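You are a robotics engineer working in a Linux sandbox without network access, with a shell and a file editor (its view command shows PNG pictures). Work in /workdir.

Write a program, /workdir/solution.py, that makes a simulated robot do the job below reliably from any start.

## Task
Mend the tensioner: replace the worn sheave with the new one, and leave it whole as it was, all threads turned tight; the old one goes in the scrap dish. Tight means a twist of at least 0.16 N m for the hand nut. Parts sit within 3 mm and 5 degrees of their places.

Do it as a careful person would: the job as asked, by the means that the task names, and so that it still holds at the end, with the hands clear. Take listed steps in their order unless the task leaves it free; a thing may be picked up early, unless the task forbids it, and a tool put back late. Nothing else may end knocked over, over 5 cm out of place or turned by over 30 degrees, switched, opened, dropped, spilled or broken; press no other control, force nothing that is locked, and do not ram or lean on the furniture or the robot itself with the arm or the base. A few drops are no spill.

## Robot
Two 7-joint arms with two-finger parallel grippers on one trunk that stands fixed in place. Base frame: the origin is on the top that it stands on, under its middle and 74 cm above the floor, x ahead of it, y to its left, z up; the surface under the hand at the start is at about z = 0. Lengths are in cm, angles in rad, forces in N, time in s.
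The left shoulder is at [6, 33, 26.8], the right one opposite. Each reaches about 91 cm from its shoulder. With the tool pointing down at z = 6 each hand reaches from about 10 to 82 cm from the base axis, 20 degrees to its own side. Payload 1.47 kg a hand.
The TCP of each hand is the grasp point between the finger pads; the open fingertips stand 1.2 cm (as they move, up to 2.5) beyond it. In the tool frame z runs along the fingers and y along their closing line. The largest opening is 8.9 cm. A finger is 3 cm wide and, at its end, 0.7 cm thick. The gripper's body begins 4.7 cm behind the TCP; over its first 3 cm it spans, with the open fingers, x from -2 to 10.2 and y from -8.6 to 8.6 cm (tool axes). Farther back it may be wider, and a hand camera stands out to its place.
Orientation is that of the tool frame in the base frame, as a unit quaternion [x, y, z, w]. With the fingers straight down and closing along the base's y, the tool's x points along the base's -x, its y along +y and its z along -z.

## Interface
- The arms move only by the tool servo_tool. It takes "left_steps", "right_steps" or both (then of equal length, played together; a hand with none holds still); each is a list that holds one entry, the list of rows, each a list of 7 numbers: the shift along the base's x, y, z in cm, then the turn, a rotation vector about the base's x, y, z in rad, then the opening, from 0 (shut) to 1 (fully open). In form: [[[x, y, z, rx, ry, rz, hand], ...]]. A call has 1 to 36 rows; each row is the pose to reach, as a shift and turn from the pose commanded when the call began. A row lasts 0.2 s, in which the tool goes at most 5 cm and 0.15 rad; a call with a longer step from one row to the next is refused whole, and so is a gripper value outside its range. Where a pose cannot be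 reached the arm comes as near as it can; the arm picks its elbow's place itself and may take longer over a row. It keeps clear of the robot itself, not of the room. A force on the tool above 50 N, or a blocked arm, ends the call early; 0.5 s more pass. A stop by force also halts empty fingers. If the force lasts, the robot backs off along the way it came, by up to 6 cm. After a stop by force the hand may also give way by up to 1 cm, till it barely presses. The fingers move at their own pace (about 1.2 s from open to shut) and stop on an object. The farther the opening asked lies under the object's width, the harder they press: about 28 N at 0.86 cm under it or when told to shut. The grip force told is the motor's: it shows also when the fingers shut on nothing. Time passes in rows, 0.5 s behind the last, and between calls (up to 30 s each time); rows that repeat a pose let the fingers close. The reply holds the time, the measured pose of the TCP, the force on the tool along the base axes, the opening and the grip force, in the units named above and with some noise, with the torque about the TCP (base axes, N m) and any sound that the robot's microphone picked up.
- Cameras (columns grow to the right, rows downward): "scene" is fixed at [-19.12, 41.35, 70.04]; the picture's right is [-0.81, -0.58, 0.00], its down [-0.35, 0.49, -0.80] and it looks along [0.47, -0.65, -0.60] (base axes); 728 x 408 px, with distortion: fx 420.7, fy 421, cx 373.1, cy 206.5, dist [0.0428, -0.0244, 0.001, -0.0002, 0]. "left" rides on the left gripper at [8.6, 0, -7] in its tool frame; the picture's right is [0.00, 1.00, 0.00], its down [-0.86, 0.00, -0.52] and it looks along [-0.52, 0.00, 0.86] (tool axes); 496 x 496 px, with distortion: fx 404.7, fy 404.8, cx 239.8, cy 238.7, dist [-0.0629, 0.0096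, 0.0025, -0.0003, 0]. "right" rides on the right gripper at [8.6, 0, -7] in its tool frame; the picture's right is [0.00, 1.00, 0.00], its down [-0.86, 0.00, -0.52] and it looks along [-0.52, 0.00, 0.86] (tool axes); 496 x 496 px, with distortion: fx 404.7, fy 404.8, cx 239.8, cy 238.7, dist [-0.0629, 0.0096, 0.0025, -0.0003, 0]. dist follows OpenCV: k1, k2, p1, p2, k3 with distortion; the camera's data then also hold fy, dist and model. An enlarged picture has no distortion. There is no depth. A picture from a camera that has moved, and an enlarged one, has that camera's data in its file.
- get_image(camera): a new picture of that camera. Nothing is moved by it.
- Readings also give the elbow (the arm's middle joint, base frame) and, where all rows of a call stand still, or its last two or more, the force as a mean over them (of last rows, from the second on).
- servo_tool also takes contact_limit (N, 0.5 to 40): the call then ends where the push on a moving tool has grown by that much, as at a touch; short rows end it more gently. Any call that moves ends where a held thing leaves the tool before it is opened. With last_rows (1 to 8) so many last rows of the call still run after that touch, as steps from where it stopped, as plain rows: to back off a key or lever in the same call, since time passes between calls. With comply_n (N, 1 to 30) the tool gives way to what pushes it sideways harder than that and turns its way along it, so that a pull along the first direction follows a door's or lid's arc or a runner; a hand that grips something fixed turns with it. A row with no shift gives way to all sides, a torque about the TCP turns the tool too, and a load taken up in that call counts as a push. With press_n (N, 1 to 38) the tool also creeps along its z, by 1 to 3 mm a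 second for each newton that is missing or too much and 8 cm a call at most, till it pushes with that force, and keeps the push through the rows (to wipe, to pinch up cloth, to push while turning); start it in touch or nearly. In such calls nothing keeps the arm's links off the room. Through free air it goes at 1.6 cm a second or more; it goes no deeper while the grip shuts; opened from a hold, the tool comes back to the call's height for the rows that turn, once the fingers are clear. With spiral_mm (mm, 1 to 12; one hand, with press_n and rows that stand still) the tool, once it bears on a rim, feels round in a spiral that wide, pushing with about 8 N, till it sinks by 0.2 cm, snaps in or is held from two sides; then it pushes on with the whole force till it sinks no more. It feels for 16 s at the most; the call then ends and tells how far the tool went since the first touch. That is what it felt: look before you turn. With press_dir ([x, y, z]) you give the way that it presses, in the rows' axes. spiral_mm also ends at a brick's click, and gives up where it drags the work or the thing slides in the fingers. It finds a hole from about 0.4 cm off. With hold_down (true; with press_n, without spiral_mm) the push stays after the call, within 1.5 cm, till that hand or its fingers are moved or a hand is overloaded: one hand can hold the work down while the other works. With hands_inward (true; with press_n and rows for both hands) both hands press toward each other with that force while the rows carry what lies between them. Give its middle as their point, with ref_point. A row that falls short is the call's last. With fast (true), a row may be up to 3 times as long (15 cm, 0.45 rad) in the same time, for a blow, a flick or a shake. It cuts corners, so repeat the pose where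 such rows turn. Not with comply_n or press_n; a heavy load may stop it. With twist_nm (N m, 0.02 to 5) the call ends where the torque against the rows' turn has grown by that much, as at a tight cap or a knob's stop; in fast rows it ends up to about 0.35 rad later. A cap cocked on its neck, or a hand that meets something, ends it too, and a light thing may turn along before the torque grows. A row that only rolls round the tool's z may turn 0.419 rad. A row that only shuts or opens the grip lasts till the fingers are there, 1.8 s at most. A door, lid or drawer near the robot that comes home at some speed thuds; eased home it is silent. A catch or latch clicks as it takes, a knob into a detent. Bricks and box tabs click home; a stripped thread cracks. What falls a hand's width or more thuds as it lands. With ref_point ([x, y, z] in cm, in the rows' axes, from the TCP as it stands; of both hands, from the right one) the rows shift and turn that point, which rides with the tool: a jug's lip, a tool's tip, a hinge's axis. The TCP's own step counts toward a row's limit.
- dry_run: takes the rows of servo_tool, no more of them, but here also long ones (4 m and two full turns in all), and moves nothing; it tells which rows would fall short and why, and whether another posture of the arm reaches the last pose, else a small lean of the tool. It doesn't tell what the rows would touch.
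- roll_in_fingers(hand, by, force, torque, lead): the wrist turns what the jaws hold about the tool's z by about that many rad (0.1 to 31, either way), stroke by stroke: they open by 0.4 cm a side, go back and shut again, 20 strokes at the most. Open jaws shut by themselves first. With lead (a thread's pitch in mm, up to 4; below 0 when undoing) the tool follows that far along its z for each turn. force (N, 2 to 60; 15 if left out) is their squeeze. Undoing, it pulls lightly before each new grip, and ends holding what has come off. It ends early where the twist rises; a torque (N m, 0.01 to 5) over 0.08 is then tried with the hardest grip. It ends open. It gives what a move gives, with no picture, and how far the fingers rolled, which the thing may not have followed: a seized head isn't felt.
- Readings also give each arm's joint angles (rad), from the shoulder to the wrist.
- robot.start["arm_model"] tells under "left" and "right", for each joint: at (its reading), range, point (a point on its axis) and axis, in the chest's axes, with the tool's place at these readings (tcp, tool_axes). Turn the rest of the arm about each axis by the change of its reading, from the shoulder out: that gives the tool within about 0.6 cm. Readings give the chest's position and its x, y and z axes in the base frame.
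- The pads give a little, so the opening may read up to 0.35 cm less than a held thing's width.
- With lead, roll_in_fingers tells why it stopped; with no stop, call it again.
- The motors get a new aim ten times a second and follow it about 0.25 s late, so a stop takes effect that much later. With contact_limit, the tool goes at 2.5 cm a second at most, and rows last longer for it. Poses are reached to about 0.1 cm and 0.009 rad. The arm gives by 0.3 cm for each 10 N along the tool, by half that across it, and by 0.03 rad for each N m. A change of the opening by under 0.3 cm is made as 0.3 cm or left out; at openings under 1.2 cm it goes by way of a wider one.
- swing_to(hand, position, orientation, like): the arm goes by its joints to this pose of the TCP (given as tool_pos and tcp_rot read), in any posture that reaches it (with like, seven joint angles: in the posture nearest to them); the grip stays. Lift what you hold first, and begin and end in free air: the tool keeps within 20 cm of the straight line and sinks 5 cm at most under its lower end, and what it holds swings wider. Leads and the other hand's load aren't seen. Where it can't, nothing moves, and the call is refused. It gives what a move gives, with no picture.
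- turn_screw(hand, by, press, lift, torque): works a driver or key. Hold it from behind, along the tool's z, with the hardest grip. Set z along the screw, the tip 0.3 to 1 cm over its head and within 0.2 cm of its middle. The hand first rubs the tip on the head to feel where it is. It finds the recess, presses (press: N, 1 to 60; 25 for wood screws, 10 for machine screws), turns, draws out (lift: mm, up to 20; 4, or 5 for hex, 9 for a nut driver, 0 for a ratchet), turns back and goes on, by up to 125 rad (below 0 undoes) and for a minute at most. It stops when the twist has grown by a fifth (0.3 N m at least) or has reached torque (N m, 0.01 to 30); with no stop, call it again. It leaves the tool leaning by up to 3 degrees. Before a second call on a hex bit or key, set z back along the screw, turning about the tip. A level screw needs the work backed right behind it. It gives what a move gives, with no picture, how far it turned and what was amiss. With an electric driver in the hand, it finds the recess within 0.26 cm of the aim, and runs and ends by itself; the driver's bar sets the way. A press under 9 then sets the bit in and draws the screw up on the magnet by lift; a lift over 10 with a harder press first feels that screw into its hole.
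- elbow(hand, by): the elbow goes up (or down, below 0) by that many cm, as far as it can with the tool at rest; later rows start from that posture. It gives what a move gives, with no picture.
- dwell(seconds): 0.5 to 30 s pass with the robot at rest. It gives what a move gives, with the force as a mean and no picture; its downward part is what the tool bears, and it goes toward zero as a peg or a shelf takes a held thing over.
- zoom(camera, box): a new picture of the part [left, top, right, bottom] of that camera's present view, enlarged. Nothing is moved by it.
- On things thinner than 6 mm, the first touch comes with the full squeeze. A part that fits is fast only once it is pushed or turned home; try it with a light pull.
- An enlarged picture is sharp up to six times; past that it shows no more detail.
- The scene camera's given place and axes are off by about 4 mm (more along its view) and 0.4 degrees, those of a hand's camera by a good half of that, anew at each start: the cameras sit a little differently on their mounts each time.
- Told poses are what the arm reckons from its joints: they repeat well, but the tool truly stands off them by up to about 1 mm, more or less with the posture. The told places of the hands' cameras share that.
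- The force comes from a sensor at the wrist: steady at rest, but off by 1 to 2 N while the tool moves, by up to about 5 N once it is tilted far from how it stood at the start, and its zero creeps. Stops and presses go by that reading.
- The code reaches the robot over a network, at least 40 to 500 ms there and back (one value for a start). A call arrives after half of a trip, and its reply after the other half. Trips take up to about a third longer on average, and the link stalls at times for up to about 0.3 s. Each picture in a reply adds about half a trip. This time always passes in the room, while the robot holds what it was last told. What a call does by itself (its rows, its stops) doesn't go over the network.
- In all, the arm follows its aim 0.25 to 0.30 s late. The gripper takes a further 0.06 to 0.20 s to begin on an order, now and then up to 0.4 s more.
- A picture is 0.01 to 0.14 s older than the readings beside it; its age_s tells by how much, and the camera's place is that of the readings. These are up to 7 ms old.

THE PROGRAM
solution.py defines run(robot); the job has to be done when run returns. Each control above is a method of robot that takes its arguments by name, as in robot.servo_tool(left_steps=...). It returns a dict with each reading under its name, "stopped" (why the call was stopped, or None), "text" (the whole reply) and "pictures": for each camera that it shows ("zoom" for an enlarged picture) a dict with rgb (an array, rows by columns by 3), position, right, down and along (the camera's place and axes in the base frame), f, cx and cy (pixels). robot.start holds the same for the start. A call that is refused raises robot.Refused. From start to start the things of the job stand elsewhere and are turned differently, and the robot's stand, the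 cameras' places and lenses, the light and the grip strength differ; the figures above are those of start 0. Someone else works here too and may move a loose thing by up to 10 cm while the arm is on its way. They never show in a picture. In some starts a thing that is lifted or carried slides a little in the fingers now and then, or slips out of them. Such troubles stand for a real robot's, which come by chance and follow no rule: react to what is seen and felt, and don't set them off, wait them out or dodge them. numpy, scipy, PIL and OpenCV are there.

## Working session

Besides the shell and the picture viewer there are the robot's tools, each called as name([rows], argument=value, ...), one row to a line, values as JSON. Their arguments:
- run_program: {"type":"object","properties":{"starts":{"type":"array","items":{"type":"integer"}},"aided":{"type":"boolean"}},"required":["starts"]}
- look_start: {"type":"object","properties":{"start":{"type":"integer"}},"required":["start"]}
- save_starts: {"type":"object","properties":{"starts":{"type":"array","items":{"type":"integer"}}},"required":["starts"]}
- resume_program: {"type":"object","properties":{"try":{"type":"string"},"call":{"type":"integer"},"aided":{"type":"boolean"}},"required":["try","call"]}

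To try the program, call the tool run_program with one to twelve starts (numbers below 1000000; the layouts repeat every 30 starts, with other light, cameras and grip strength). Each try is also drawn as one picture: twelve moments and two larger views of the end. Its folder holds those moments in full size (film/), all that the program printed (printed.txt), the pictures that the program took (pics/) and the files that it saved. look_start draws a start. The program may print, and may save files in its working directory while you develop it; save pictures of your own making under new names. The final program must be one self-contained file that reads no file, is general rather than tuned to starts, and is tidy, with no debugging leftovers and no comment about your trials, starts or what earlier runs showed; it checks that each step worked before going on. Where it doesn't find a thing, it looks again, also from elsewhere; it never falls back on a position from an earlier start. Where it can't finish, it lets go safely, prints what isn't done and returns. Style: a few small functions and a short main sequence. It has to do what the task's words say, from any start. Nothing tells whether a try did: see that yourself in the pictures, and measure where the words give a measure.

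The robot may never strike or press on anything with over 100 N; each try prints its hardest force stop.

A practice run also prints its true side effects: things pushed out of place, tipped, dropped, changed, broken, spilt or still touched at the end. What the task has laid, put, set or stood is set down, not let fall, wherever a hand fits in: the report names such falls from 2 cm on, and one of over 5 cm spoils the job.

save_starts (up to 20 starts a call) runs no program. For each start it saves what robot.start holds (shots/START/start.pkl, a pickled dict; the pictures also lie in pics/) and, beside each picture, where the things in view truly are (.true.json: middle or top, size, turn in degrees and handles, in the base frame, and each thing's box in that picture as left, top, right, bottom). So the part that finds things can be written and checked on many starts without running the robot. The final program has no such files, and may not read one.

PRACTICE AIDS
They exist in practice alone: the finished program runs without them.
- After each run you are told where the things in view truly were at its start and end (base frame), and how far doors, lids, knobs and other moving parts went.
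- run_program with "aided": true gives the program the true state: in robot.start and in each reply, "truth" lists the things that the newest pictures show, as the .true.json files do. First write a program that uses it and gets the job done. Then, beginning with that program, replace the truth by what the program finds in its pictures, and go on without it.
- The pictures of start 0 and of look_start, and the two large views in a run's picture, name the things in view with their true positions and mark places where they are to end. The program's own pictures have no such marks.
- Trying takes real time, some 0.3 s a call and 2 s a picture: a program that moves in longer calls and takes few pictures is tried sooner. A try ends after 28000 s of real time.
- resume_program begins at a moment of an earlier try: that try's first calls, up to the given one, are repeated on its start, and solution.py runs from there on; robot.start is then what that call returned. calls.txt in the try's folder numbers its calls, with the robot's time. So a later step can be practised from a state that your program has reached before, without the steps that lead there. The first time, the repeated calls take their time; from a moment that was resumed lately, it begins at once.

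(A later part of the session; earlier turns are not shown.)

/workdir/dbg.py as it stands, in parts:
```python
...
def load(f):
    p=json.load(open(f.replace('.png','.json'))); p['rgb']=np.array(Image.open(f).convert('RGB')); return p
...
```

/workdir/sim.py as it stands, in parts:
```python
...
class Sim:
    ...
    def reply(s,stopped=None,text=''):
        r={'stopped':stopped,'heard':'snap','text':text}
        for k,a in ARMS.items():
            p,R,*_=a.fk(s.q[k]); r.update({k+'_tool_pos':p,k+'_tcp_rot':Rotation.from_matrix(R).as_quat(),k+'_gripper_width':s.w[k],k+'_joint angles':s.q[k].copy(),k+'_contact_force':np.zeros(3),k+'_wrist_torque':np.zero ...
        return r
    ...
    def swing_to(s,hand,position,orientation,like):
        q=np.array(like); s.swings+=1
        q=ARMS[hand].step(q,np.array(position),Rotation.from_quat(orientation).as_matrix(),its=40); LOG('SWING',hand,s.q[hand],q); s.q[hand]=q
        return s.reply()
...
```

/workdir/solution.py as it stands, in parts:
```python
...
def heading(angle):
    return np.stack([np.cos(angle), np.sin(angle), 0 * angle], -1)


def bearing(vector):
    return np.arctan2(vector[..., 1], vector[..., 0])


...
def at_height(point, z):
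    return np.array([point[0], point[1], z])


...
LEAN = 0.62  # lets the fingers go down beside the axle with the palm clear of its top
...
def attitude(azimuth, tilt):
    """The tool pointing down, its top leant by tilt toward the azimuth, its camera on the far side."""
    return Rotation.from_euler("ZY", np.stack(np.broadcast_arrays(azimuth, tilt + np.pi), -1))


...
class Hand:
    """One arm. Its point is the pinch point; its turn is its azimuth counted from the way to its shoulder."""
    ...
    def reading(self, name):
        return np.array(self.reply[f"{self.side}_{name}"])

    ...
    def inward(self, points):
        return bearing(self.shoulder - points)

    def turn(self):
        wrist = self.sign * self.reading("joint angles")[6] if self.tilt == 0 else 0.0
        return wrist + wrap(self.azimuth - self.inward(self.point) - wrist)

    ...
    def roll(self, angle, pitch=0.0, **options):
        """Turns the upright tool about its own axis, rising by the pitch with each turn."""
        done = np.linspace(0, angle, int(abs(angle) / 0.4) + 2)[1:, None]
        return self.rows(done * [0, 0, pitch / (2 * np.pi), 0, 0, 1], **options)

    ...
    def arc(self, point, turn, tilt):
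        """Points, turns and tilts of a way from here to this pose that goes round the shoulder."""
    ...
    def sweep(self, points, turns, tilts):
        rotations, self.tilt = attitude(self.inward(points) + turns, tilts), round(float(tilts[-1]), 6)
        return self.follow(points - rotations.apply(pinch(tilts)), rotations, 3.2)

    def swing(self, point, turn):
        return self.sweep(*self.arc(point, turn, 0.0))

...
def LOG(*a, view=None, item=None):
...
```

```bash
cd /workdir && cat src/e_job.py src/z_dev.py
```

```text
# ---------------------------------------------------------------- finding things

LOOKOUT = 42.5
STROKE = 2.3  # the wrist turns the nut this far to either side
TIPPING = 1.15  # the lean that takes a held cap past its balance


def panorama(hand):
    """Pictures all round from where the hand is, taken by turning its wrist."""
    here, pictures = at_height(hand.point, LOOKOUT), []
    hand.opening = FULL_OPENING
    hand.go(here)
    for turn in np.copysign(1, hand.turn()) * np.linspace(2.7, -2.7, 8):
        hand.swing(here, turn)
        pictures.append(hand.picture(WHOLE))
    hand.swing(here, 0.0)
    if hand.table_colour is None:
        hand.table_colour = np.median([picture["rgb"][:200:4, ::4] for picture in pictures], (0, 1, 2))
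    views = [View(picture, hand.table_colour, hand.mount_error) for picture in pictures]
    fingers = ndimage.binary_dilation(np.max([view.rgb for view in views], (0, 3)) < 0.5, iterations=3)
    for view in views:
        view.shown = ~fingers
    return views


def survey(hands):
    views = [view for hand in hands for view in panorama(hand)]
    bench = Bench(views)
    for hand in hands:
        if bench.missing:
            hand.swing(at_height(hand.shoulder, LOOKOUT) + [42, 0, 0], 0.0)
            views += panorama(hand)
            bench = Bench(views)
    if bench.missing:
        raise Stuck("can't find the " + ", nor the ".join(bench.missing))
    return bench


def choose_home(hand, bench):
    """A place for the idle hand: up and out to its own side, as far as the table was seen to be free there."""
    places = at_height(hand.shoulder, LOOKOUT) + 29 * heading(hand.sign * np.linspace(0, 1.4, 8))
    return places[np.flatnonzero(np.r_[True, read(bench.room, places[1:]) > 7])[-1]]


def retire(hand, bench):
    if not hand.resting:
        hand.travel(bench, hand.home, 0.0, 0.0)
        hand.resting = True


def look_round(hand, bench, near):
    """Panoramas from over the free table: near this place first, then from elsewhere, then by the other hand."""
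    for looker in (hand, hand.other):
        in_range = (np.abs(span(PLACES - looker.shoulder) - 42) < 13) & (PLACES[:, 0] > 18)
        places = PLACES[in_range & (read(bench.room, PLACES) > 8)]
        for _ in range(2):
            if len(places):
                lookout = places[span(places - near).argmin()]
                places = places[span(places - lookout) > 20]
                retire(looker.other, bench)
                looker.travel(bench, at_height(lookout, LOOKOUT), 0.0, 0.0)
                yield panorama(looker)


def seek(hand, bench, part):
    for views in look_round(hand, bench, part.place):
        bench.find(views, part)
        if not part.lost:
            return
    raise Stuck(f"can't find the {part.kind.name}")


def seek_dish(hand, bench):
    for views in look_round(hand, bench, bench.dish):
        place = find_dish(views)
        LOG("dish", place)
        if place is not None:
            bench.dish = place
            return
    raise Stuck("can't find the scrap dish")


def calibrate(hand, bench):
    """Looks at the cap from all sides: what turns with the hand is its camera's error, the rest is the axle."""
    cap, over = at_height(bench.axle, STACK[-1][1]), at_height(bench.axle, HIGH)
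    hand.travel(bench, over, -2.0, 0.0)
    terms, found = [], []
    for turn in (-2.0, 0.0, 2.0, 1.0, -1.0):
        hand.swing(over, turn)
        view = hand.look()
        pose = view.measure(CAP, cap, 0.0, 2.0)
        if pose is not None:
            terms.append(np.hstack([np.eye(2), -hand.rotation.as_matrix()[:2, :2]]))
            found.append(pose[:2])
        if len(found) == 3:
            solved = np.linalg.lstsq(np.vstack(terms), np.concatenate(found), rcond=None)[0]
            LOG("calibrate", solved, np.vstack(terms) @ solved - np.concatenate(found))
            bench.axle = at_height(solved, 0.0)
            hand.mount_error = view.axes @ hand.rotation.apply([*solved[2:], 0])
            return
    raise Stuck("can't make out the cap")


# ---------------------------------------------------------------- choosing hands and places

def spots(bench, kind, hand, tilt):
    """The places on the bare table with room for such a part, with the hand's turn at each and a merit."""
    room = np.min([read(bench.room, PLACES), span(PLACES - bench.dish) - 9]
                  + [span(PLACES - place) - 4 for place in bench.shunned]
                  + [span(PLACES - part.place) - part.kind.radius for part in bench.loose], 0)
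    places = PLACES[(room > max(kind.radius + 1.5, 4.0)) & (span(PLACES - hand.shoulder) < 72)]
    turns = hand.usual_turn + np.linspace(-0.8, 0.8, 5) if tilt == kind.tilt else TURNS[::2]
    turns, _, merit = hand.best_turns(bench, places + kind.grip * UP, tilt, turns)
    awkward = np.maximum(np.abs(span(places - hand.shoulder) - 49) - 12, 0)
    hemmed = np.maximum(16 - read(bench.to_tall, places), 0)
    return places, turns, merit - 0.12 * awkward - 0.08 * hemmed - 0.03 * span(places - bench.axle)


def free_spot(bench, kind, hand, tilt, for_other):
    """A good place and turn to lay the held part, with a low way to it, if need be within the other hand's reach."""
    places, turns, merit = spots(bench, kind, hand, tilt)
    if for_other:
        merit = merit + hand.other.best_turns(bench, places + kind.grip * UP, kind.tilt)[2] - 0.04 * np.abs(places[:, 1])

    def worth(spot):
        return merit[spot] - 0.02 * (hand.clear_arc(bench, places[spot], turns[spot], tilt)[0][:, 2] - LOW).sum()

    best = max(np.argsort(-merit)[np.arange(30) ** 2 // 3], key=worth)
    LOG("spot", kind.name, places[best], turns[best], merit[best], merit.max())
    return places[best], turns[best]


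def choose_worker(hands, bench):
    """The hand that works best at the axle, leaning away from the guard post, and has room to lay parts."""
    merits = []
    low, high = (np.tile(at_height(bench.axle, z), (31, 1)) for z in (6.0, HIGH))
    for hand in hands:
        turns = wrap(bench.post + np.pi + np.linspace(-1.5, 1.5, 31) - hand.inward(bench.axle))
        leaning = np.minimum(hand.ease(bench, low, turns, LEAN), hand.ease(bench, high, turns, LEAN))
        merit = np.minimum(leaning, 2.0) - np.abs(np.abs(turns) - 0.45)
        hand.usual_turn = turns[merit.argmax()]
        upright = hand.ease(bench, high, np.linspace(-STROKE, STROKE, 31), 0.0).min()
        room = np.sort(spots(bench, SHEAVE, hand, LEAN)[2])[-150:].mean()
        merits.append(merit.max() + 2 * min(upright, 2.0) + room)
        LOG("worker", hand.side, hand.usual_turn, leaning[merit.argmax()], merit.max(), upright, room, merits[-1])
    worker = hands[np.argmax(merits)]
    worker.other.usual_turn = 0.0
    return worker


def suits(hand, bench, kind, place):
    """Whether this hand, not the other, is to handle such a part at this place."""
    own, others = (each.best_turn(bench, kind, place)[1] for each in (hand, hand.other))
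    LOG("suits", hand.side, place, own, others)
    return own > 1 or own > others - 1


# ---------------------------------------------------------------- taking and laying

def grasp(hand, part):
    """Comes down from just over a part and shuts on it."""
    grip = part.place + part.kind.grip * UP
    hand.go(grip, step=0.25, contact_limit=4)
    LOG("grasp", hand.point - grip, hand.force, hand.reply["stopped"])
    if hand.point[2] < grip[2] + 0.3:
        hand.set_opening(part.kind.width - 1.2)
    LOG("shut", hand.width, hand.point - grip, hand.force)
    if not hand.holds(part.kind):
        let_go(hand, part)
        raise Retry(f"the fingers missed the {part.kind.name}")
    hand.grip, hand.sounds = hand.point[2] - part.place[2], ""


def let_go(hand, part):
    hand.load = None
    hand.set_opening(part.kind.width + 1.2)
    hand.rise(3.0, 1.0)


def turns_for(hand, part):
    """The turns at which the fingers fit a part."""
    if part.kind is not LINK:
        return TURNS
    turns = wrap(part.yaw + np.array([0, np.pi]) - hand.inward(part.place))
    return turns[np.abs(turns) < 2.6]


def take_up(hand, bench, part):
    """Picks a part up from the table, once a close look has found it right under the hand and the right way up."""
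    kind = part.kind
    for _ in range(6):
        hand.opening = kind.width + 1.6
        turn = hand.best_turn(bench, kind, part.place, turns_for(hand, part))[0]
        hand.travel(bench, part.place + (kind.grip + 3.2) * UP, turn, kind.tilt)
        view = hand.look()
        place, way = lie_of_cap(view, part.place) if kind is CAP else (part.place, UP)
        if way[2] < 1:
            tip_over(hand, bench, part, place, way)
            continue
        pose = view.measure(kind, part.place, hand.azimuth + np.pi, 2.0)
        if pose is None:
            break
        error = span(pose[:3] - part.place) + (kind is LINK) * 10 * abs(wrap(pose[3] - hand.azimuth - np.pi))
        part.place, part.yaw = pose[:3], pose[3]
        if error < 0.6:
            return pick(hand, bench, part)
    part.lost = True
    raise Retry(f"the {kind.name} isn't where it was")


def pick(hand, bench, part):
    part.lost = True
    grasp(hand, part)
    hand.load, part.lost = part, False
    bench.loose.remove(part)


def tip_over(hand, bench, cap, place, way):
    """Gives a fallen cap a quarter turn: the tool takes it upright and sets it down leaning far over."""
    turn = hand.turn()
    if way[2] == 0:
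        turn = wrap(bearing(-way) - hand.inward(place))
        if abs(turn) > 2.5 or hand.ease(bench, place[None], turn, 0.0)[0] < 0:
            turn = wrap(turn + np.pi)
    LOG("tip over", place, way, turn)
    cap.place = place - 0.7 * heading(hand.inward(place) + turn)
    hand.travel(bench, cap.place + 3.2 * UP, turn, 0.0)
    pick(hand, bench, cap)
    park(hand, bench, cap, TIPPING)


def approach(hand, bench, part):
    """The turn and tilt that best get at a strayed part, other than those that have been tried."""
    turns = turns_for(hand, part)
    fresh = np.abs(np.sin(turns[:, None] - part.tried)).min(1, initial=1) > 0.4
    turns = turns[fresh] if fresh.any() else turns
    choices = []
    for tilt in (-0.4, 0.0, LEAN, 0.9):
        turn, _, merit = hand.best_turns(bench, part.place[None] + part.kind.grip * UP, tilt, turns)
        choices.append((merit[0] - 0.7 * (tilt != part.kind.tilt), turn[0], tilt))
    LOG("approach", np.array(choices).ravel())
    return max(choices)[1:]


def feel_for(hand, bench, part, tilt):
    """Goes down round a part till the fingers touch what it lies on, and moves it to the free table."""
    hand.go(at_height(hand.point, part.place[2] - 2), step=0.2, contact_limit=3)
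    LOG("felt", hand.point, hand.force)
    part.place = hand.point + (0.15 - part.kind.grip) * UP
    pick(hand, bench, part)
    if hand.rise(2.0, 0.3, contact_limit=12):
        part.lost = True
        leave(hand, bench, part, part.place[2])
        raise Retry(f"the {part.kind.name} is caught")
    park(hand, bench, part, tilt)


def rescue(hand, bench, part):
    """Picks up a strayed part: as usual if it lies flat and free, or else by way of a better place."""
    kind, (turn, tilt) = part.kind, approach(hand, bench, part)
    plain = tilt == kind.tilt and part.place[2] == 0 and not part.tried
    part.tried.append(turn)
    hand.opening, part.lost = kind.width + 1.4, True
    hand.travel(bench, part.place + (kind.grip + 3.2) * UP, turn, tilt, contact_limit=6)
    view = hand.look()
    pose = view.measure(kind, part.place, hand.azimuth + np.pi, 1.5)
    if not (plain and (kind is CAP or pose is not None and abs(view.excess[2]) < 0.5)):
        if pose is not None:
            rotation = attitude(pose[3] + np.pi, tilt) if kind is LINK else None
            hand.go(at_height(pose[:3] + view.excess, hand.point[2]), rotation, 0.5, contact_limit=6)
        feel_for(hand, bench, part, tilt)
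    take_up(hand, bench, part)


def lower(hand, bench, place, turn, tilt):
    """Lowers the held part till it touches. Gives whether that was at this place's height."""
    hand.travel(bench, place + (hand.grip + LOW) * UP, turn, tilt)
    touched = hand.go(place + (hand.grip - 0.7) * UP, step=0.15, contact_limit=3)
    LOG("laid", hand.foot - place, hand.force, hand.width, touched)
    if not touched:
        raise Retry("there is nothing to lay it on")
    return hand.foot[2] < place[2] + 0.9


def leave(hand, bench, part, z):
    part.place, part.yaw, part.strayed = at_height(hand.point, z), hand.azimuth + np.pi, False
    bench.loose.append(part)
    let_go(hand, part)


def park(hand, bench, part, tilt=None, for_other=False):
    """Sets the held part down on the table; at a second place if something is in the way at the first."""
    tilt = hand.tilt if tilt is None else tilt
    for _ in range(2):
        place, turn = free_spot(bench, part.kind, hand, tilt, for_other)
        bench.shunned.append(place)
        part.lost = not lower(hand, bench, place, turn, tilt)
        if not part.lost:
            bench.shunned.pop()
            break
    leave(hand, bench, part, 0.0)


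def hand_over(hand, bench, part):
    park(hand, bench, part, for_other=True)


def scrap(hand, bench, part):
    """Sets the held sheave in the dish, by way of the table and the other hand if that is out of reach."""
    floor = at_height(bench.dish, DISH_FLOOR)
    if not suits(hand, bench, SHEAVE, floor):
        hand_over(hand, bench, part)
        return carry(hand.other, bench, part, scrap)
    if lower(hand, bench, floor, hand.best_turn(bench, SHEAVE, floor)[0], LEAN):
        leave(hand, bench, part, DISH_FLOOR)
        hand.rise(12.0, 3.0)
        view = hand.look(WHOLE)
        red, shown = np.nansum(view.round_about(np.float32(np.dstack([tinted(RED)(view), view.shown])), part.place + UP, 5.5), 0)
        LOG("in dish", red, shown)
        if red > 0.6 * shown:
            return
    else:
        park(hand, bench, part)
    seek_dish(hand, bench)
    raise Retry("the scrap dish isn't where it was")


def put_aside(hand, bench, part):
    (scrap if part.worn else park)(hand, bench, part)


# ---------------------------------------------------------------- work at the axle

def spin(hand, turns, **options):
    """Turns the gripped nut in long strokes of the wrist; turns above 0 undo it. Ends with the fingers open."""
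    left, end = abs(turns) * 2 * np.pi, np.copysign(STROKE, turns)
    while True:
        stroke = min(abs(end - hand.turn()), left)
        stopped = hand.roll(np.copysign(stroke, turns), PITCH, **options)
        LOG("stroke", stroke, hand.foot, hand.force, hand.reading("wrist_torque"), hand.reading("joint angles")[6])
        hand.set_opening(NUT.width + 0.8)
        left -= stroke
        if stopped or left < 1:
            return hand.roll(hand.usual_turn - hand.turn())
        hand.roll(-end - hand.turn())
        hand.set_opening(NUT.width - 0.9)


def unscrew(hand, nut):
    spin(hand, THREAD / PITCH + 0.5)
    for _ in range(5):
        hand.go(nut.seat + (THREAD + NUT.grip - 0.15) * UP, attitude(hand.azimuth, 0.0), 0.2)
        hand.roll_in_fingers(-4 * np.pi)
        LOG("unscrew", hand.point, hand.width)
        if hand.holds(NUT):
            return
    raise Stuck("the nut doesn't come off")


def tighten(hand, nut):
    hand.load = None
    spin(hand, 0.8 - THREAD / PITCH, twist_nm=0.12)
    for _ in range(4):
        hand.go(nut.seat + (NUT.grip + 0.3) * UP, attitude(hand.azimuth, 0.0), 0.2)
        stopped = hand.roll_in_fingers(4 * np.pi, torque=TORQUE)
        LOG("screw", hand.point, hand.width)
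        if stopped:
            break
    let_go(hand, nut)
    pose = hand.look().measure(NUT, nut.seat, 0.0, 1.0)
    if "torque" not in str(stopped) or pose is None or span(pose[:3] - nut.seat) > 0.3:
        raise Retry("the nut isn't down and tight")


def press_home(hand, cap):
    """Pushes the cap with the shut finger tips till it snaps on."""
    let_go(hand, cap)
    hand.set_opening(0.0)
    hand.go(cap.seat + (CAP.height - 0.3) * UP, step=0.15, contact_limit=4)
    for _ in range(12):
        if "snap" in hand.sounds or hand.force[2] > 38:
            break
        hand.rise(-0.3, 0.1)
        LOG("press", hand.point, hand.force)
    hand.rise(4.0, 0.5)
    if "snap" not in hand.sounds:
        raise Retry("the cap didn't snap on")


def axle_turn(hand, bench, part):
    return wrap(bench.post + np.pi - hand.inward(part.seat)) if part.kind is LINK else hand.usual_turn


def look_on_axle(hand, bench, part):
    """A view of the topmost part and its pose. One that has fallen may be caught at the stud's foot."""
    kind, places, options = part.kind, [part.seat] * 3, {}
    if part.lost:
        places[0], options = at_height(part.seat, max(part.seat[2], STUD_FOOT)), {"contact_limit": 6}
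    for place, aside in zip(places, (0.0, 0.25, -0.25)):
        hand.travel(bench, place + (kind.grip + 2.5) * UP, axle_turn(hand, bench, part) + aside, kind.tilt, **options)
        view = hand.look()
        pose = view.measure(kind, place, bench.post, 0.45)
        if pose is not None and (place is part.seat or abs(view.excess[2]) < 0.6):
            return view, pose
    part.lost = True
    raise Retry(f"the {kind.name} isn't on the axle")


def inspect(hand, bench, part):
    """Measures the topmost part from just above, and sees whether it is the worn sheave."""
    kind, (view, pose) = part.kind, look_on_axle(hand, bench, part)
    if kind is LINK:
        bench.post = pose[3]
        part.seat = at_height(bench.axle, part.seat[2]) + POST_GAP / 2 * heading(bench.post)
        hand.go(at_height(part.seat, hand.point[2]), attitude(bench.post + np.pi, 0.0))
    if kind is SHEAVE:
        bench.hubs.append(pose[:3])
        hand.mount_error = hand.mount_error - view.axes @ view.excess
        redness = np.nanpercentile(view.round_about(view.rgb, pose[:3] + 0.9 * UP, 4.05)[:, 0], 70)
        LOG("colour", redness)
        bench.sound_red = max(bench.sound_red, redness)
        part.worn = part.worn or not part.lost and redness < 0.78 * bench.sound_red
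    part.place, part.lost = pose[:3] if kind.tilt else part.seat, False


def take_off(hand, bench, part):
    """Lifts the topmost part off the axle."""
    kind = part.kind
    hand.opening, bench.top = kind.width + 1.2, part.seat[2] + kind.height
    inspect(hand, bench, part)
    grasp(hand, part)
    if kind is NUT:
        unscrew(hand, part)
    hand.load = part
    if kind is CAP:
        hand.rise(1.8, 0.1)
    if hand.rise(STUD_TOP + 0.8 - hand.foot[2], 0.3, contact_limit=15):
        let_go(hand, part)
        raise Retry(f"the {kind.name} catches on the axle")
    LOG("lifted", hand.foot, hand.force, hand.width)
    part.mounted, bench.top = False, part.seat[2]


def pose_in_hand(hand, part):
    """The held part's pose. If it seems to have slid it is to be taken afresh, but not twice running."""
    view, gripped = hand.look(), np.r_[hand.foot, hand.azimuth + np.pi]
    pose = view.measure(part.kind, gripped[:3], gripped[3], 0.0)
    as_gripped = pose is not None and abs(view.excess[2]) < 0.45
    part.doubted = not as_gripped and not part.doubted
    if part.doubted:
        raise Retry(f"the {part.kind.name} has slid in the fingers")
    return pose if as_gripped else gripped


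def slide_down(hand, part, z):
    """Lowers the held part along the axle to this height, feeling for the way where it catches."""
    for _ in range(3):
        hand.go(at_height(hand.point, z + hand.grip - 0.7), step=0.2, contact_limit=6)
        LOG("lower", hand.foot, hand.force, hand.reply["stopped"])
        if hand.foot[2] < z + 0.4:
            return
        hand.rows([np.zeros(6)] * 3, press_n=5, spiral_mm=3, press_dir=[0, 0, -1])
        LOG("spiral", hand.foot, hand.force)
    raise Retry(f"the {part.kind.name} doesn't go down the axle")


def put_on(hand, bench, part):
    """Brings the held part to its seat and makes it fast."""
    kind = part.kind
    if kind.tilt:
        part.seat = at_height(np.median(bench.hubs, 0), part.seat[2])
    hand.travel(bench, at_height(part.seat, STUD_TOP + 1.2 + hand.grip), axle_turn(hand, bench, part), kind.tilt)
    pose = pose_in_hand(hand, part)
    righting = Rotation.from_rotvec((kind is LINK) * (bench.post - pose[3]) * UP)
    hand.go(at_height(part.seat, STUD_TOP + 0.3) + righting.apply(hand.point - pose[:3]), righting * hand.rotation, 0.25)
    slide_down(hand, part, part.seat[2] + THREAD * (kind is NUT))
    part.mounted, bench.top = True, part.seat[2] + kind.height
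    {NUT: tighten, CAP: press_home}.get(kind, let_go)(hand, part)


# ---------------------------------------------------------------- the job

def withdraw(hand, bench):
    """Goes up gently: a little, or clear of the stud where the hand is at the axle."""
    at_axle = span(hand.point - bench.axle) < 4
    hand.rise(max(at_axle * (STUD_TOP + 1.2 - hand.foot[2]), 1.0), 0.5, contact_limit=15)


def recover(hand, bench, part):
    """After trouble: notes where a part that got away is to be looked for, and frees the hand."""
    slipped = hand.load is part and hand.empty
    if slipped or part.lost and part.mounted:
        part.mounted, part.lost, part.tried = slipped and span(hand.point - part.seat) < 5, True, []
        if not part.mounted:
            part.place, bench.top = at_height(hand.point, 0.0), part.seat[2]
            bench.loose.append(part)
        let_go(hand, part)
    withdraw(hand, bench)
    hand.straighten()


def carry(hand, bench, part, deliver):
    """Gets a part and delivers it, starting afresh whenever that goes wrong."""
    for attempt in range(10):
        try:
            if attempt:
                recover(hand, bench, part)
            if hand.load:
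                park(hand, bench, part)
            if part.lost and not part.mounted:
                seek(hand, bench, part)
            if not part.mounted and not suits(hand, bench, part.kind, part.place):
                carry(hand.other, bench, part, hand_over)
            retire(hand.other, bench)
            (take_off if part.mounted else rescue if part.strayed else take_up)(hand, bench, part)
            return deliver(hand, bench, part)
        except Retry as trouble:
            print(f"Trying again: {trouble}.")
            LOG("RETRY", str(trouble), hand.point)
    raise Stuck(f"the {part.kind.name} can't be brought to its place")


def strip(hand, bench):
    """Takes parts off till the worn sheave is in the dish. Gives them in the order in which they came off."""
    parts = []
    for kind, z in reversed(STACK):
        seat = at_height(bench.axle, z) + (kind is LINK) * POST_GAP / 2 * heading(bench.post)
        parts.append(Part(kind, seat, seat, mounted=True))
        carry(hand, bench, parts[-1], put_aside)
        if parts[-1].worn:
            return parts
    raise Stuck("no sheave looks worn")


def mend(hands, bench):
    spare = Part(SHEAVE, bench.spare)
    bench.loose.append(spare)
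    for hand in hands:
        hand.home = choose_home(hand, bench)
    hand = choose_worker(hands, bench)
    retire(hand.other, bench)
    calibrate(hand, bench)
    *kept, worn = strip(hand, bench)
    spare.seat = worn.seat
    for part in [spare, *reversed(kept)]:
        carry(hand, bench, part, put_on)
    retire(hand, bench)


def give_up(hands, bench):
    """Sets down what is held and takes the hands clear, as far as that can be done."""
    for hand in hands:
        try:
            if hand.load:
                withdraw(hand, bench)
                park(hand, bench, hand.load)
            retire(hand, bench)
        except Retry as trouble:
            print(f"The {hand.side} hand isn't clear: {trouble}.")


def run(robot):
    hands, bench = [Hand(robot, "left"), Hand(robot, "right")], None
    hands[0].other, hands[1].other = hands[::-1]
    try:
        bench = survey(hands)
        mend(hands, bench)
        print("The tensioner is mended and the worn sheave is in the scrap dish.")
    except (Stuck, Retry, robot.Refused) as trouble:
        print(f"Not done, the tensioner isn't mended: {trouble}.")
        if bench:
            give_up(hands, bench)


# ======== development only
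import pickle, os, time, traceback, json
from PIL import Image
np.set_printoptions(precision=2, suppress=True, linewidth=220)
_DEV = {'n': 0, 'ims': [], 'f': None, 'clock': 0, 't0': time.time()}
def LOG(*a, view=None, item=None):
    a = [round(float(x), 2) if isinstance(x, (float, np.floating)) else (x[:70] if isinstance(x, str) else x) for x in a]
    print(f"[{_DEV['n']} {_DEV['clock']:.0f}s {time.time()-_DEV['t0']:.0f}r]", *a, file=_DEV['f'], flush=True)
    if view is not None:
        im = (view.rgb * 110).clip(0, 255).astype(np.uint8); size = 260
        q = view.project(view.trace(*item)[0]); c = (q.min(0) + q.max(0)) / 2; h = max(np.ptp(q, axis=0).max() * .7, 20)
        k = size / (2 * h); M = np.array([[k, 0, size / 2 - k * c[0]], [0, k, size / 2 - k * c[1]]])
        im = cv2.warpAffine(im, M, (size, size), flags=cv2.INTER_CUBIC)
        for x in q:
            x = M @ np.r_[x, 1]
            if np.abs(x).max() < 1e4: cv2.circle(im, (int(x[0] * 16), int(x[1] * 16)), 14, (0, 255, 0), -1, cv2.LINE_AA, 4)
        cv2.putText(im, f"{_DEV['n']} {a[1]} {a[3]}", (3, 14), 0, .45, (255, 255, 255), 1)
        _DEV['ims'].append(im)
class _Tape:
    """records replies; replays those of an earlier try up to a call"""
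    def __init__(s, robot, tape=None):
        s.robot, s.Refused, s.old, s.tape = robot, robot.Refused, tape or [], []
        s.start = s.old[0] if s.old else robot.start
        s.tape.append(s.pack(s.start))
    def pack(s, r):
        r = dict(r); r['pictures'] = {k: {**p, 'rgb': p['rgb'] if p['rgb'].ndim == 1 else cv2.imencode('.png', p['rgb'])[1].ravel()} for k, p in r.get('pictures', {}).items()}
        return r
    def __getattr__(s, name):
        def call(**k):
            _DEV['n'] += 1
            if _DEV['n'] < len(s.old):
                r = dict(s.old[_DEV['n']]); assert r['_name'] == name, (name, r['_name'], _DEV['n'])
                r['pictures'] = {a: {**p, 'rgb': cv2.imdecode(p['rgb'], 1)} for a, p in r['pictures'].items()}
            else:
                r = getattr(s.robot, name)(**k); r['_name'] = name; r['_args'] = k
            s.tape.append(s.pack(r)); _DEV['clock'] = r.get('clock', _DEV['clock'])
            odd = [l for l in r['text'].split('\n') if not l.startswith(('left_', 'right_', 'chest', 'clock')) and 'allow a turn' not in l and 'as much as was asked' not in l]
            if odd and name != 'zoom': print(f"[{_DEV['n']}]   >>", ' | '.join(odd)[:260], file=_DEV['f'], flush=True)
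            return r
        return call
_run = run
def run(robot):
    _DEV['f'] = open('log.txt', 'w')
    old = None
    if REPLAY: old = pickle.load(open(f'/workdir/{REPLAY[0]}/tape.pkl', 'rb'))[:REPLAY[1] + 1]
    t = _Tape(robot, old)
    try: _run(t)
    except Exception: traceback.print_exc(file=_DEV['f']); print('CRASH', traceback.format_exc()[-300:])
    _DEV['f'].flush()
    pickle.dump(t.tape, open('tape.pkl', 'wb'))
    ims = _DEV['ims']
    if ims:
        while len(ims) % 7: ims.append(ims[0] * 0)
        Image.fromarray(np.vstack([np.hstack(ims[i:i + 7]) for i in range(0, len(ims), 7)])).save('fits.png')
```

```bash
cd /workdir && cat sim.py ik.py build.sh sub.py x5.py
```

```text
# kinematic dry run of the whole job with an IK model of the arms and a stubbed camera
import sys,types,pickle,copy,io
import ik
from ik import ARMS,logm
exec(open('solution.py').read())
SHUT={0.4:1.6,2.2:3.4,1.6:2.8,1.0:2.2,2.5:3.4}
class Refused(Exception): pass
class Sim:
    Refused=Refused
    def __init__(s,seed=0):
        rng=np.random.default_rng(seed)
        s.q={k:np.array(ik.st['arm_model'][k]['at']) for k in ARMS}; s.w={k:8.9 for k in ARMS}; s.start=s.reply(); s.tr=[]; s.short=0; s.swings=0; s.hands={}; s.rows=0
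    def reply(s,stopped=None,text=''):
        r={'stopped':stopped,'heard':'snap','text':text}
        for k,a in ARMS.items():
            p,R,*_=a.fk(s.q[k]); r.update({k+'_tool_pos':p,k+'_tcp_rot':Rotation.from_matrix(R).as_quat(),k+'_gripper_width':s.w[k],k+'_joint angles':s.q[k].copy(),k+'_contact_force':np.zeros(3),k+'_wrist_torque':np.zeros(3)})
        return r
    def servo_tool(s,contact_limit=None,**k):
        side='left' if 'left_steps' in k else 'right'; rows=np.array(k[side+'_steps'][0]); a=ARMS[side]; stopped=None
        if np.linalg.norm(np.diff(np.vstack([np.zeros(7),rows])[:,:3],axis=0),axis=1).max()>5: raise Refused('long row')
        o=round(rows[-1,6]*8.9,2); s.w[side]=SHUT.get(o,o); s.rows+=len(rows)
        if contact_limit in(3,6) and rows[-1,2]<-0.8 and len(rows)<36: rows[:,2]=np.maximum(rows[:,2],rows[-1,2]+0.7); stopped='force'
        q=s.q[side]; p0,R0,*_=a.fk(q)
        if contact_limit and len(rows)>6: rows=rows[np.unique(np.r_[np.arange(3,len(rows),4),len(rows)-1])]
        for r in rows:
            p,R=p0+r[:3],Rotation.from_rotvec(r[3:6]).as_matrix()@R0
            q=a.step(q,p,R,its=4); p1,R1,pts,_=a.fk(q)
            if np.linalg.norm(p1-p)>0.3: q=a.step(q,p,R,its=12); p1,R1,pts,_=a.fk(q)
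            s.tr.append((side,q,pts,p1,R1,s.hands[side].load if s.hands else None))
            if np.linalg.norm(p1-p)>0.5 or np.linalg.norm(logm(R@R1.T))>0.03: s.short+=1; LOG('SHORT',side,q,p); s.q[side]=q; return s.reply(None,'out of reach')
        s.q[side]=q
        return s.reply(stopped)
    def swing_to(s,hand,position,orientation,like):
        q=np.array(like); s.swings+=1
        q=ARMS[hand].step(q,np.array(position),Rotation.from_quat(orientation).as_matrix(),its=40); LOG('SWING',hand,s.q[hand],q); s.q[hand]=q
        return s.reply()
    def roll_in_fingers(s,hand,by,**k):
        s.w[hand]=3.4 if by<0 else 4.2
        return s.reply('torque')
class FakeView:
    excess=np.zeros(3); axes=np.eye(3); rgb=np.ones((4,4,3),np.float32); shown=np.ones((4,4),bool)
    def measure(s,kind,place,yaw,reach): s.z=place[2]; return np.r_[place,wrap(yaw)*(kind is LINK)]
    def round_about(s,image,place,radius):
        return np.ones((48,2)) if image.shape[2]==2 else np.full((48,3),0.9 if abs(place[2]-5.8)<.1 else 1.6)
Hand.look=lambda s,box=None: FakeView()
lie_of_cap=lambda view,place:(place,UP)
import os; exec(os.environ.get('X',''))
B=pickle.load(open('tmp/benches.pkl','rb'))
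_travel=Hand.travel; BAD=[]
def travel(s,bench,point,turn,tilt,**k):
    R=s.robot; i=len(R.tr); a=(s.point.round(),round(s.turn(),1),s.tilt,R.q[s.side].round(1)); ld=s.load.kind.name if s.load else '-'; sh=R.short
    try: _travel(s,bench,point,turn,tilt,**k)
    finally:
        if len(R.tr)>i:
            Q=np.array([t[1] for t in R.tr[i:]]); P=np.array([t[2] for t in R.tr[i:]])
            fore=P[:,3][:,None]+np.linspace(0,1,5)[:,None]*(P[:,4]-P[:,3])[:,None]
            tall=np.maximum(read(bench.to_tall,fore),fore[...,2]-27); tall[span(fore-P[:,:1])<22]=99
            pole=np.hypot(fore[...,0]-2,fore[...,1]).min()
            why=[f'{n}={v:.1f}' for n,v,b in(('elbow',P[:,3,2].min(),P[:,3,2].min()<30),('tall',tall.min(),tall.min()<6),('pole',pole,pole<8.5),('jmax',abs(Q[:,[0,2,4,6]]).max(),abs(Q[:,[0,2,4,6]]).max()>2.95),('j5',abs(Q[:,4]).max(),abs(Q[:,4]).max()>2.2),('short',R.short-sh,R.short>sh)) if b]
            if why: BAD.append(f'     {s.side[0]} {ld:6s} {a[0]} {a[1]} {a[2]} -> {point.round()} {turn:.1f} {tilt} q {a[3]} -> {Q[-1].round(1)} '+' '.join(why))
Hand.travel=travel
def job(n,seed=0,verbose=False):
    BAD.clear(); _DEV['f']=sys.stdout if verbose else open('/dev/null','w')
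    b=Bench.__new__(Bench); b.__dict__.update(copy.deepcopy(B[n])); R=Sim(seed); rng=np.random.default_rng(seed)
    if seed:
        ok=PLACES[(read(b.room,PLACES)>6)&(span(PLACES-b.spare)<12)]; b.spare=ok[rng.integers(len(ok))]; b.axle=b.axle+np.r_[rng.normal(0,.3,2),0]
    hands=[Hand(R,'left'),Hand(R,'right')]; hands[0].other,hands[1].other=hands[::-1]; R.hands={h.side:h for h in hands}
    for h in hands: h.swing(at_height(h.point,LOOKOUT),0.0)
    out=io.StringIO(); so=sys.stdout; res='ok'
    if not verbose: sys.stdout=out
    try: mend(hands,b)
    except (Stuck,Retry,Refused) as e: res='FAIL '+str(e)
    sys.stdout=so
    Q=np.array([t[1] for t in R.tr]); P=np.array([t[2] for t in R.tr])
    fore=P[:,3][:,None]+np.linspace(0,1,5)[:,None]*(P[:,4]-P[:,3])[:,None]
    tall=np.maximum(read(b.to_tall,fore),fore[...,2]-27); tall[span(fore-P[:,:1])<22]=99
    pole=np.hypot(fore[...,0]-2,fore[...,1])
    low=np.array([t[3][2] for t in R.tr if t[5] is not None])
    flipped=np.mean(abs(Q[:,4])>2.0)
    return dict(n=n,res=res,worker=max(hands,key=lambda h:abs(h.usual_turn)).side[0],turn=round(sum(h.usual_turn for h in hands),2),retry=out.getvalue().count('Trying'),short=R.short,swings=R.swings,j1=abs(Q[:,0]).max(),j3=abs(Q[:,2]).max(),j5=abs(Q[:,4]).max(),j6=Q[:,5].min(),j7=abs(Q[:,6]).max(),flip=flipped,elbow=P[:,3,2].min(),tall=tall.min(),pole=pole.min(),high=int((low>23).sum()),rows=R.rows,bad=len(BAD),more=''.join('\n'+x for x in BAD[:int(os.environ.get('N',0))]))
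def show(r): print(' '.join(f'{k} {v:.2f}' if isinstance(v,float) and k not in('elbow','tall','pole') else f'{k} {v:.0f}' if isinstance(v,float) else f'{v}' if k in('n','res','worker','more') else f'{k} {v}' for k,v in r.items()),flush=True)
if __name__=='__main__':
    a=sys.argv[1:]
    if a and a[0]=='v': show(job(int(a[1]),int(a[2]) if a[2:] else 0,True))
    else:
        from multiprocessing import Pool
        with Pool(2) as p:
            for r in p.starmap(job,[(n,int(a[0]) if a else 0) for n in B if not a[1:] or str(n) in a[1:]]): show(r)
import numpy as np, pickle
from scipy.spatial.transform import Rotation as Rot
st=pickle.load(open('shots/0/start.pkl','rb'))
def rod(a,t):
    x,y,z=a; c,s=np.cos(t),np.sin(t); C=1-c
    return np.array([[c+x*x*C,x*y*C-z*s,x*z*C+y*s],[y*x*C+z*s,c+y*y*C,y*z*C-x*s],[z*x*C-y*s,z*y*C+x*s,c+z*z*C]])
def logm(R):
    v=np.array([R[2,1]-R[1,2],R[0,2]-R[2,0],R[1,0]-R[0,1]])/2; s=np.linalg.norm(v)
    return v if s<1e-9 else v/s*np.arctan2(s,(np.trace(R)-1)/2)
class Arm:
    def __init__(s,side):
        m=st['arm_model'][side]
        s.at=np.array(m['at']); s.rng=np.array(m['range']); s.pt=np.array(m['point'])+[0,0,26.8]; s.ax=np.array(m['axis']); s.ax/=np.linalg.norm(s.ax,axis=1,keepdims=True)
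        s.tcp=np.array(m['tcp'])+[0,0,26.8]; s.R=Rot.from_matrix(np.array(m['tool_axes']).T).as_matrix()
    def fk(s,q):
        R=np.eye(3); t=np.zeros(3); pts=np.empty((7,3)); axs=np.empty((7,3))
        for i in range(7):
            pts[i]=R@s.pt[i]+t; axs[i]=R@s.ax[i]; Ri=rod(s.ax[i],q[i]-s.at[i]); t=R@(s.pt[i]-Ri@s.pt[i])+t; R=R@Ri
        return R@s.tcp+t,R@s.R,pts,axs
    def step(s,q,p,R,w=np.ones(7),lam=0.01,its=3):
        for _ in range(its):
            p0,R0,pts,axs=s.fk(q); e=np.r_[(p-p0)/100,0.3*logm(R@R0.T)]
            J=np.vstack([np.cross(axs,(p0-pts)/100).T,0.3*axs.T]); ww=w.copy()
            for k in range(3):
                Jw=J*ww; dq=ww*(Jw.T@np.linalg.solve(Jw@Jw.T+lam**2*np.eye(6),e))
                bad=((q+dq<s.rng[:,0])|(q+dq>s.rng[:,1]))&(ww>0)
                if not bad.any(): break
                ww[bad]=0
            q=np.clip(q+dq*min(1,0.3/(abs(dq).max()+1e-9)),*s.rng.T)
        return q
    def play(s,q,rows,sub=2,trace=None,**k):
        p0,R0,*_=s.fk(q); prev=np.zeros(6)
        for r in np.array(rows)[:,:6]:
            for f in np.arange(1,sub+1)/sub:
                x=prev+(r-prev)*f
                if abs(x[3:]-prev[3:]).max()>1: x=r
                q=s.step(q,p0+x[:3],Rot.from_rotvec(x[3:]).as_matrix()@R0,**k)
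            prev=r
            if trace is not None: trace.append(q)
        return q
ARMS={k:Arm(k) for k in('left','right')}
#!/bin/bash
# build.sh [try call]  -> development solution.py
cat src/a_head.py src/b_view.py src/c_map.py src/d_hand.py src/e_job.py src/z_dev.py > solution.py
if [ -n "$1" ]; then echo "REPLAY = ('$1', $2)" >> solution.py; else echo "REPLAY = None" >> solution.py; fi
python3 -m py_compile solution.py
def sub(p,a,b):
    s=open(p).read(); assert s.count(a)==1,(p,a,s.count(a)); open(p,'w').write(s.replace(a,b))
A,B,C,D,E=['src/'+x for x in ('a_head.py','b_view.py','c_map.py','d_hand.py','e_job.py')]

# ---- fault injection: opens the fingers in mid carry
_INJ = {'left': {}, 'rng': None, 'at': None}
_rows = Hand.rows
def _truth(hand, name):
    r = hand.robot.zoom(camera='scene', box=[0, 0, 728, 408])
    r2 = hand.robot.zoom(camera=hand.side, box=WHOLE)
    for t in {str(x): x for rr in (r, r2) for x in (rr.get('truth') or {'things': []})['things']}.values() if isinstance(r.get('truth'), dict) else [x for rr in (r, r2) for x in rr.get('truth', [])]:
        if name in t['name'] and 'centre' in t: print('   TRUTH', t['name'], t['centre'], 'tilt', t['tilt'], 'yaw', t['yaw'], file=_DEV['f'], flush=True)
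def rows(self, rows, **options):
    rng = _INJ['rng']
    if self.load and _INJ['left'].get(self.load.kind.name, 0) > 0 and not options and len(rows) > 4 and np.abs(np.array(rows)[-1, :2]).max() > 4:
        _INJ['left'][self.load.kind.name] -= 1
        k = int(rng.integers(1, len(rows) - 1))
        steps = [[*map(float, row), (self.opening if i < k else self.load.kind.width + 0.6) / FULL_OPENING] for i, row in enumerate(rows[:k + 5])]
        self.reply = self.robot.servo_tool(**{f"{self.side}_steps": [steps]})
        LOG('INJECT', self.load.kind.name, 'row', k, 'of', len(rows), self.point)
        self.robot.dwell(seconds=2)
        _truth(self, self.load.kind.name)
        return _rows(self, [np.zeros(6)])
    return _rows(self, rows, **options)
Hand.rows = rows
def _run(robot):
    _INJ['rng'] = np.random.default_rng(int(abs(sum(robot.start['left_tool_pos'])) * 1000))
    _INJ['left'] = dict(cap=4, nut=4, link=2, sheave=1, spacer=4)
    hands = [Hand(robot, "left"), Hand(robot, "right")]
    hands[0].other, hands[1].other = hands[::-1]
    bench = survey(hands)
    spare = Part(SHEAVE, bench.spare)
    bench.loose.append(spare)
    for hand in hands:
        hand.home = choose_home(hand, bench)
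    hand = choose_worker(hands, bench)
    retire(hand.other, bench)
    calibrate(hand, bench)
    for kind, z in list(reversed(STACK))[:5]:
        seat = at_height(bench.axle, z) + (kind is LINK) * POST_GAP / 2 * heading(bench.post)
        part = Part(kind, seat, seat, mounted=True)
        try:
            carry(hand, bench, part, put_aside)
        except Stuck as e:
            LOG('STUCK', str(e))
            for h in hands: h.load = None
        _truth(hand, kind.name)
```

```bash
cd /workdir && cat > x6.py <<'EOF'

def _run(robot):
    hands = [Hand(robot, "left"), Hand(robot, "right")]
    hands[0].other, hands[1].other = hands[::-1]
    h = hands[0]
    def rep(name):
        LOG(name, h.point, h.turn(), h.reading("joint angles"), h.reading("elbow"), h.reply['stopped'])
    def elbow(by):
        try: h.reply = robot.elbow(hand=h.side, by=by)
        except robot.Refused as e: LOG('refused', str(e)); print(e)
        rep(f'elbow {by}')
    def plain():
        like = [-h.sign * bearing(h.point - h.shoulder), 0, 0, 2, 0, 1.3, h.sign * h.turn()]
        try: h.reply = robot.swing_to(hand=h.side, position=list(map(float, h.reading("tool_pos"))), orientation=list(map(float, h.reading("tcp_rot"))), like=list(map(float, like)))
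        except robot.Refused as e: LOG('refused', str(e)); print(e)
        rep('plain')
    rep('start')
    P = lambda r, a, z: at_height(h.shoulder, z) + r * heading(np.array(a))
    h.swing(P(45, 0.0, 35), 0.0); rep('swing')
    elbow(10)
    h.sweep(*h.arc(P(55, 0.0, 32), -1.5, LEAN)); rep('sweep')
    elbow(30)
    h.sweep(*h.arc(P(52, -0.3, 32), 1.5, LEAN)); rep('sweep')
    elbow(30)
    elbow(30)
    elbow(-8)
    plain()
    h.swing(P(35, 0.3, 35), 2.0); rep('swing')
    for k in range(3):
        h.roll(-4.3); rep('roll'); h.swing(P(42, 0.3, 35), 2.0); rep('swing'); h.roll(-4.0); h.swing(P(33, 0.3, 35), 2.0); rep('swing')
    elbow(30)
    plain()
    r = robot.dry_run(left_steps=[[[40, 0, 0, 0, 0, 0, 1], [60, 0, 10, 0, 0, 0, 1]]])
    print(r['text']); print(r.keys())
    # a traverse by the joints
    rot = attitude(h.inward(P(50, -0.6, 35)) + 0.5, LEAN)
    h.reply = robot.swing_to(hand=h.side, position=list(map(float, P(50, -0.6, 35))), orientation=list(map(float, rot.as_quat())), like=[0.6, 0, 0, 2, 0, 1.3, 0.5]); rep('far swing')
    print(h.reply['text'])
EOF
./build.sh && cat x6.py >> solution.py && python3 -c "
import pickle,numpy as np
st=pickle.load(open('shots/0/start.pkl','rb'))
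for k in ('left','right'):
    m=st['arm_model'][k]
    for kk,v in m.items(): print(k,kk,v)
"
```

```text
left at [0.75817, -0.07714, 0.15795, 1.49941, 0.01222, 1.7174, -2.2239]
left range [[-3.05433, 3.05433], [-2.02458, 2.05949], [-3.05433, 3.05433], [-0.05236, 3.15905], [-3.05433, 3.05433], [-1.65806, 3.10669], [-3.05433, 3.05433]]
left point [[6.0, 33.0, 0.0], [6.0, 33.0, 0.0], [4.36, 34.55, 29.22], [7.55, 30.4, 29.62], [27.37, 4.34, 42.32], [27.37, 4.34, 42.32], [31.99, -1.7, 32.63]]
left axis [[0.0, 0.0, -1.0], [0.6876, 0.7261, 0.0], [0.056, -0.053, -0.997], [0.7929, 0.6092, 0.0121], [-0.6012, 0.7855, -0.1471], [0.7941, 0.6078, 0.0], [-0.0006, 0.0008, 1.0]]
left slides [False, False, False, False, False, False, False]
left tcp [32.0, -1.71, 17.65]
left tool_axes [[-1.0, -0.0002, -0.0006], [-0.0002, 1.0, -0.0008], [0.0006, -0.0008, -1.0]]
right at [-1.07844, -0.38624, 0.41626, 1.91498, 0.15272, 1.58232, 2.45481]
right range [[-3.05433, 3.05433], [-2.02458, 2.05949], [-3.05433, 3.05433], [-0.05236, 3.15905], [-3.05433, 3.05433], [-1.65806, 3.10669], [-3.05433, 3.05433]]
right point [[6.0, -33.0, 0.0], [6.0, -33.0, 0.0], [0.78, -23.27, 27.14], [4.76, -26.19, 28.95], [31.89, -46.97, 37.01], [31.89, -46.97, 37.01], [37.76, -51.8, 27.32]]
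right axis [[0.0, 0.0, 1.0], [0.8813, 0.4726, 0.0], [-0.1781, 0.332, 0.9263], [0.629, 0.7623, -0.1523], [0.7724, -0.635, 0.0117], [0.6351, 0.7725, -0.0002], [0.0, -0.0003, -1.0]]
right slides [False, False, False, False, False, False, False]
right tcp [37.76, -51.8, 12.34]
right tool_axes [[-1.0, 0.0013, 0.0], [0.0013, 1.0, -0.0003], [0.0, -0.0003, -1.0]]
```

run_program(starts=[20], aided=true)

```text
start 20: the program ran to its end; ended at 106 s after 29 calls; force stops 0; side effects: none; picture: runs/029_start20/film.png
truly, at the start (base frame, cm): line sheave middle [23.0, -5.0, 3.1], turned -90.0 degrees; new sheave middle [25.5, 7.6, 0.9], turned 92.0 degrees; line sheave middle [23.0, -5.0, 8.5], turned -90.0 degrees; line sheave middle [23.0, -5.0, 11.2], turned -90.0 degrees; guard link middle [25.8, -5.0, 12.4], turned -90.0 degrees; hand nut middle [23.0, -5.0, 13.7], turned -90.0 degrees; thread cap middle [23.0, -5.0, 15.3], turned -90.0 degrees; worn sheave middle [23.0, -5.0, 5.8], turned -90.0 degrees; scrap dish inside top [24.0, -40.0, 0.4], turned -90.0 degrees; leaflet middle [52.7, -17.7, 13.3], turned -86.0 degrees; scrap dish middle [24.0, -40.0, 1.5], turned -90.0 degrees
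truly, at the end (base frame, cm): line sheave middle [23.0, -5.0, 3.1], turned -90.0 degrees; new sheave middle [25.5, 7.6, 0.9], turned 92.0 degrees; line sheave middle [23.0, -5.0, 8.5], turned -90.0 degrees; line sheave middle [23.0, -5.0, 11.2], turned -90.0 degrees; guard link middle [25.8, -5.0, 12.4], turned -90.0 degrees; hand nut middle [23.0, -5.0, 13.7], turned -90.0 degrees; thread cap middle [23.0, -5.0, 15.3], turned -90.0 degrees; worn sheave middle [23.0, -5.0, 5.8], turned -90.0 degrees; scrap dish inside top [24.0, -40.0, 0.4], turned -90.0 degrees; leaflet middle [52.7, -17.7, 13.3], turned -86.0 degrees; scrap dish middle [24.0, -40.0, 1.5], turned -90.0 degrees
left hand would fall short: row 1, 2 (row 1: the arm is stretched; short by 10.1 cm and 0.0 rad; no clear posture reaches the last pose from here)
dict_keys(['stopped', 'text', 'left hand would fall short', 'truth', 'pictures', '_name', '_args'])
clock: 105.8
left_tool_pos: [47.25, 4.72, 34.97]
left_tcp_rot: [0.951, -0.046, 0.304, 0.016]
left_contact_force: [0.1, 0.0, 0.1]
left_wrist_torque: [0.0, 0.02, 0.0]
left_gripper_width: 8.88
left_grip_force: 0.1
left_joint angles: [0.656, -0.295, 0.052, 2.204, -0.48, 0.764, 0.885]
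left_elbow: [3.1, 34.88, 56.4]
right_tool_pos: [34.98, -39.79, 44.25]
right_tcp_rot: [-0.001, 1.0, -0.001, -0.001]
right_contact_force: [0.3, 0.0, 0.0]
right_wrist_torque: [0.0, 0.03, 0.01]
right_gripper_width: 8.88
right_grip_force: 0.0
right_joint angles: [-0.941, -0.602, 0.421, 1.89, 0.237, 1.805, 2.609]
right_elbow: [0.3, -21.51, 53.69]
chest position: [-0.02, -0.01, 26.81]
chest axes: [[1.0, -0.0001, 0.0], [0.0001, 1.0, 0.0], [0.0, 0.0, 1.0]]
```

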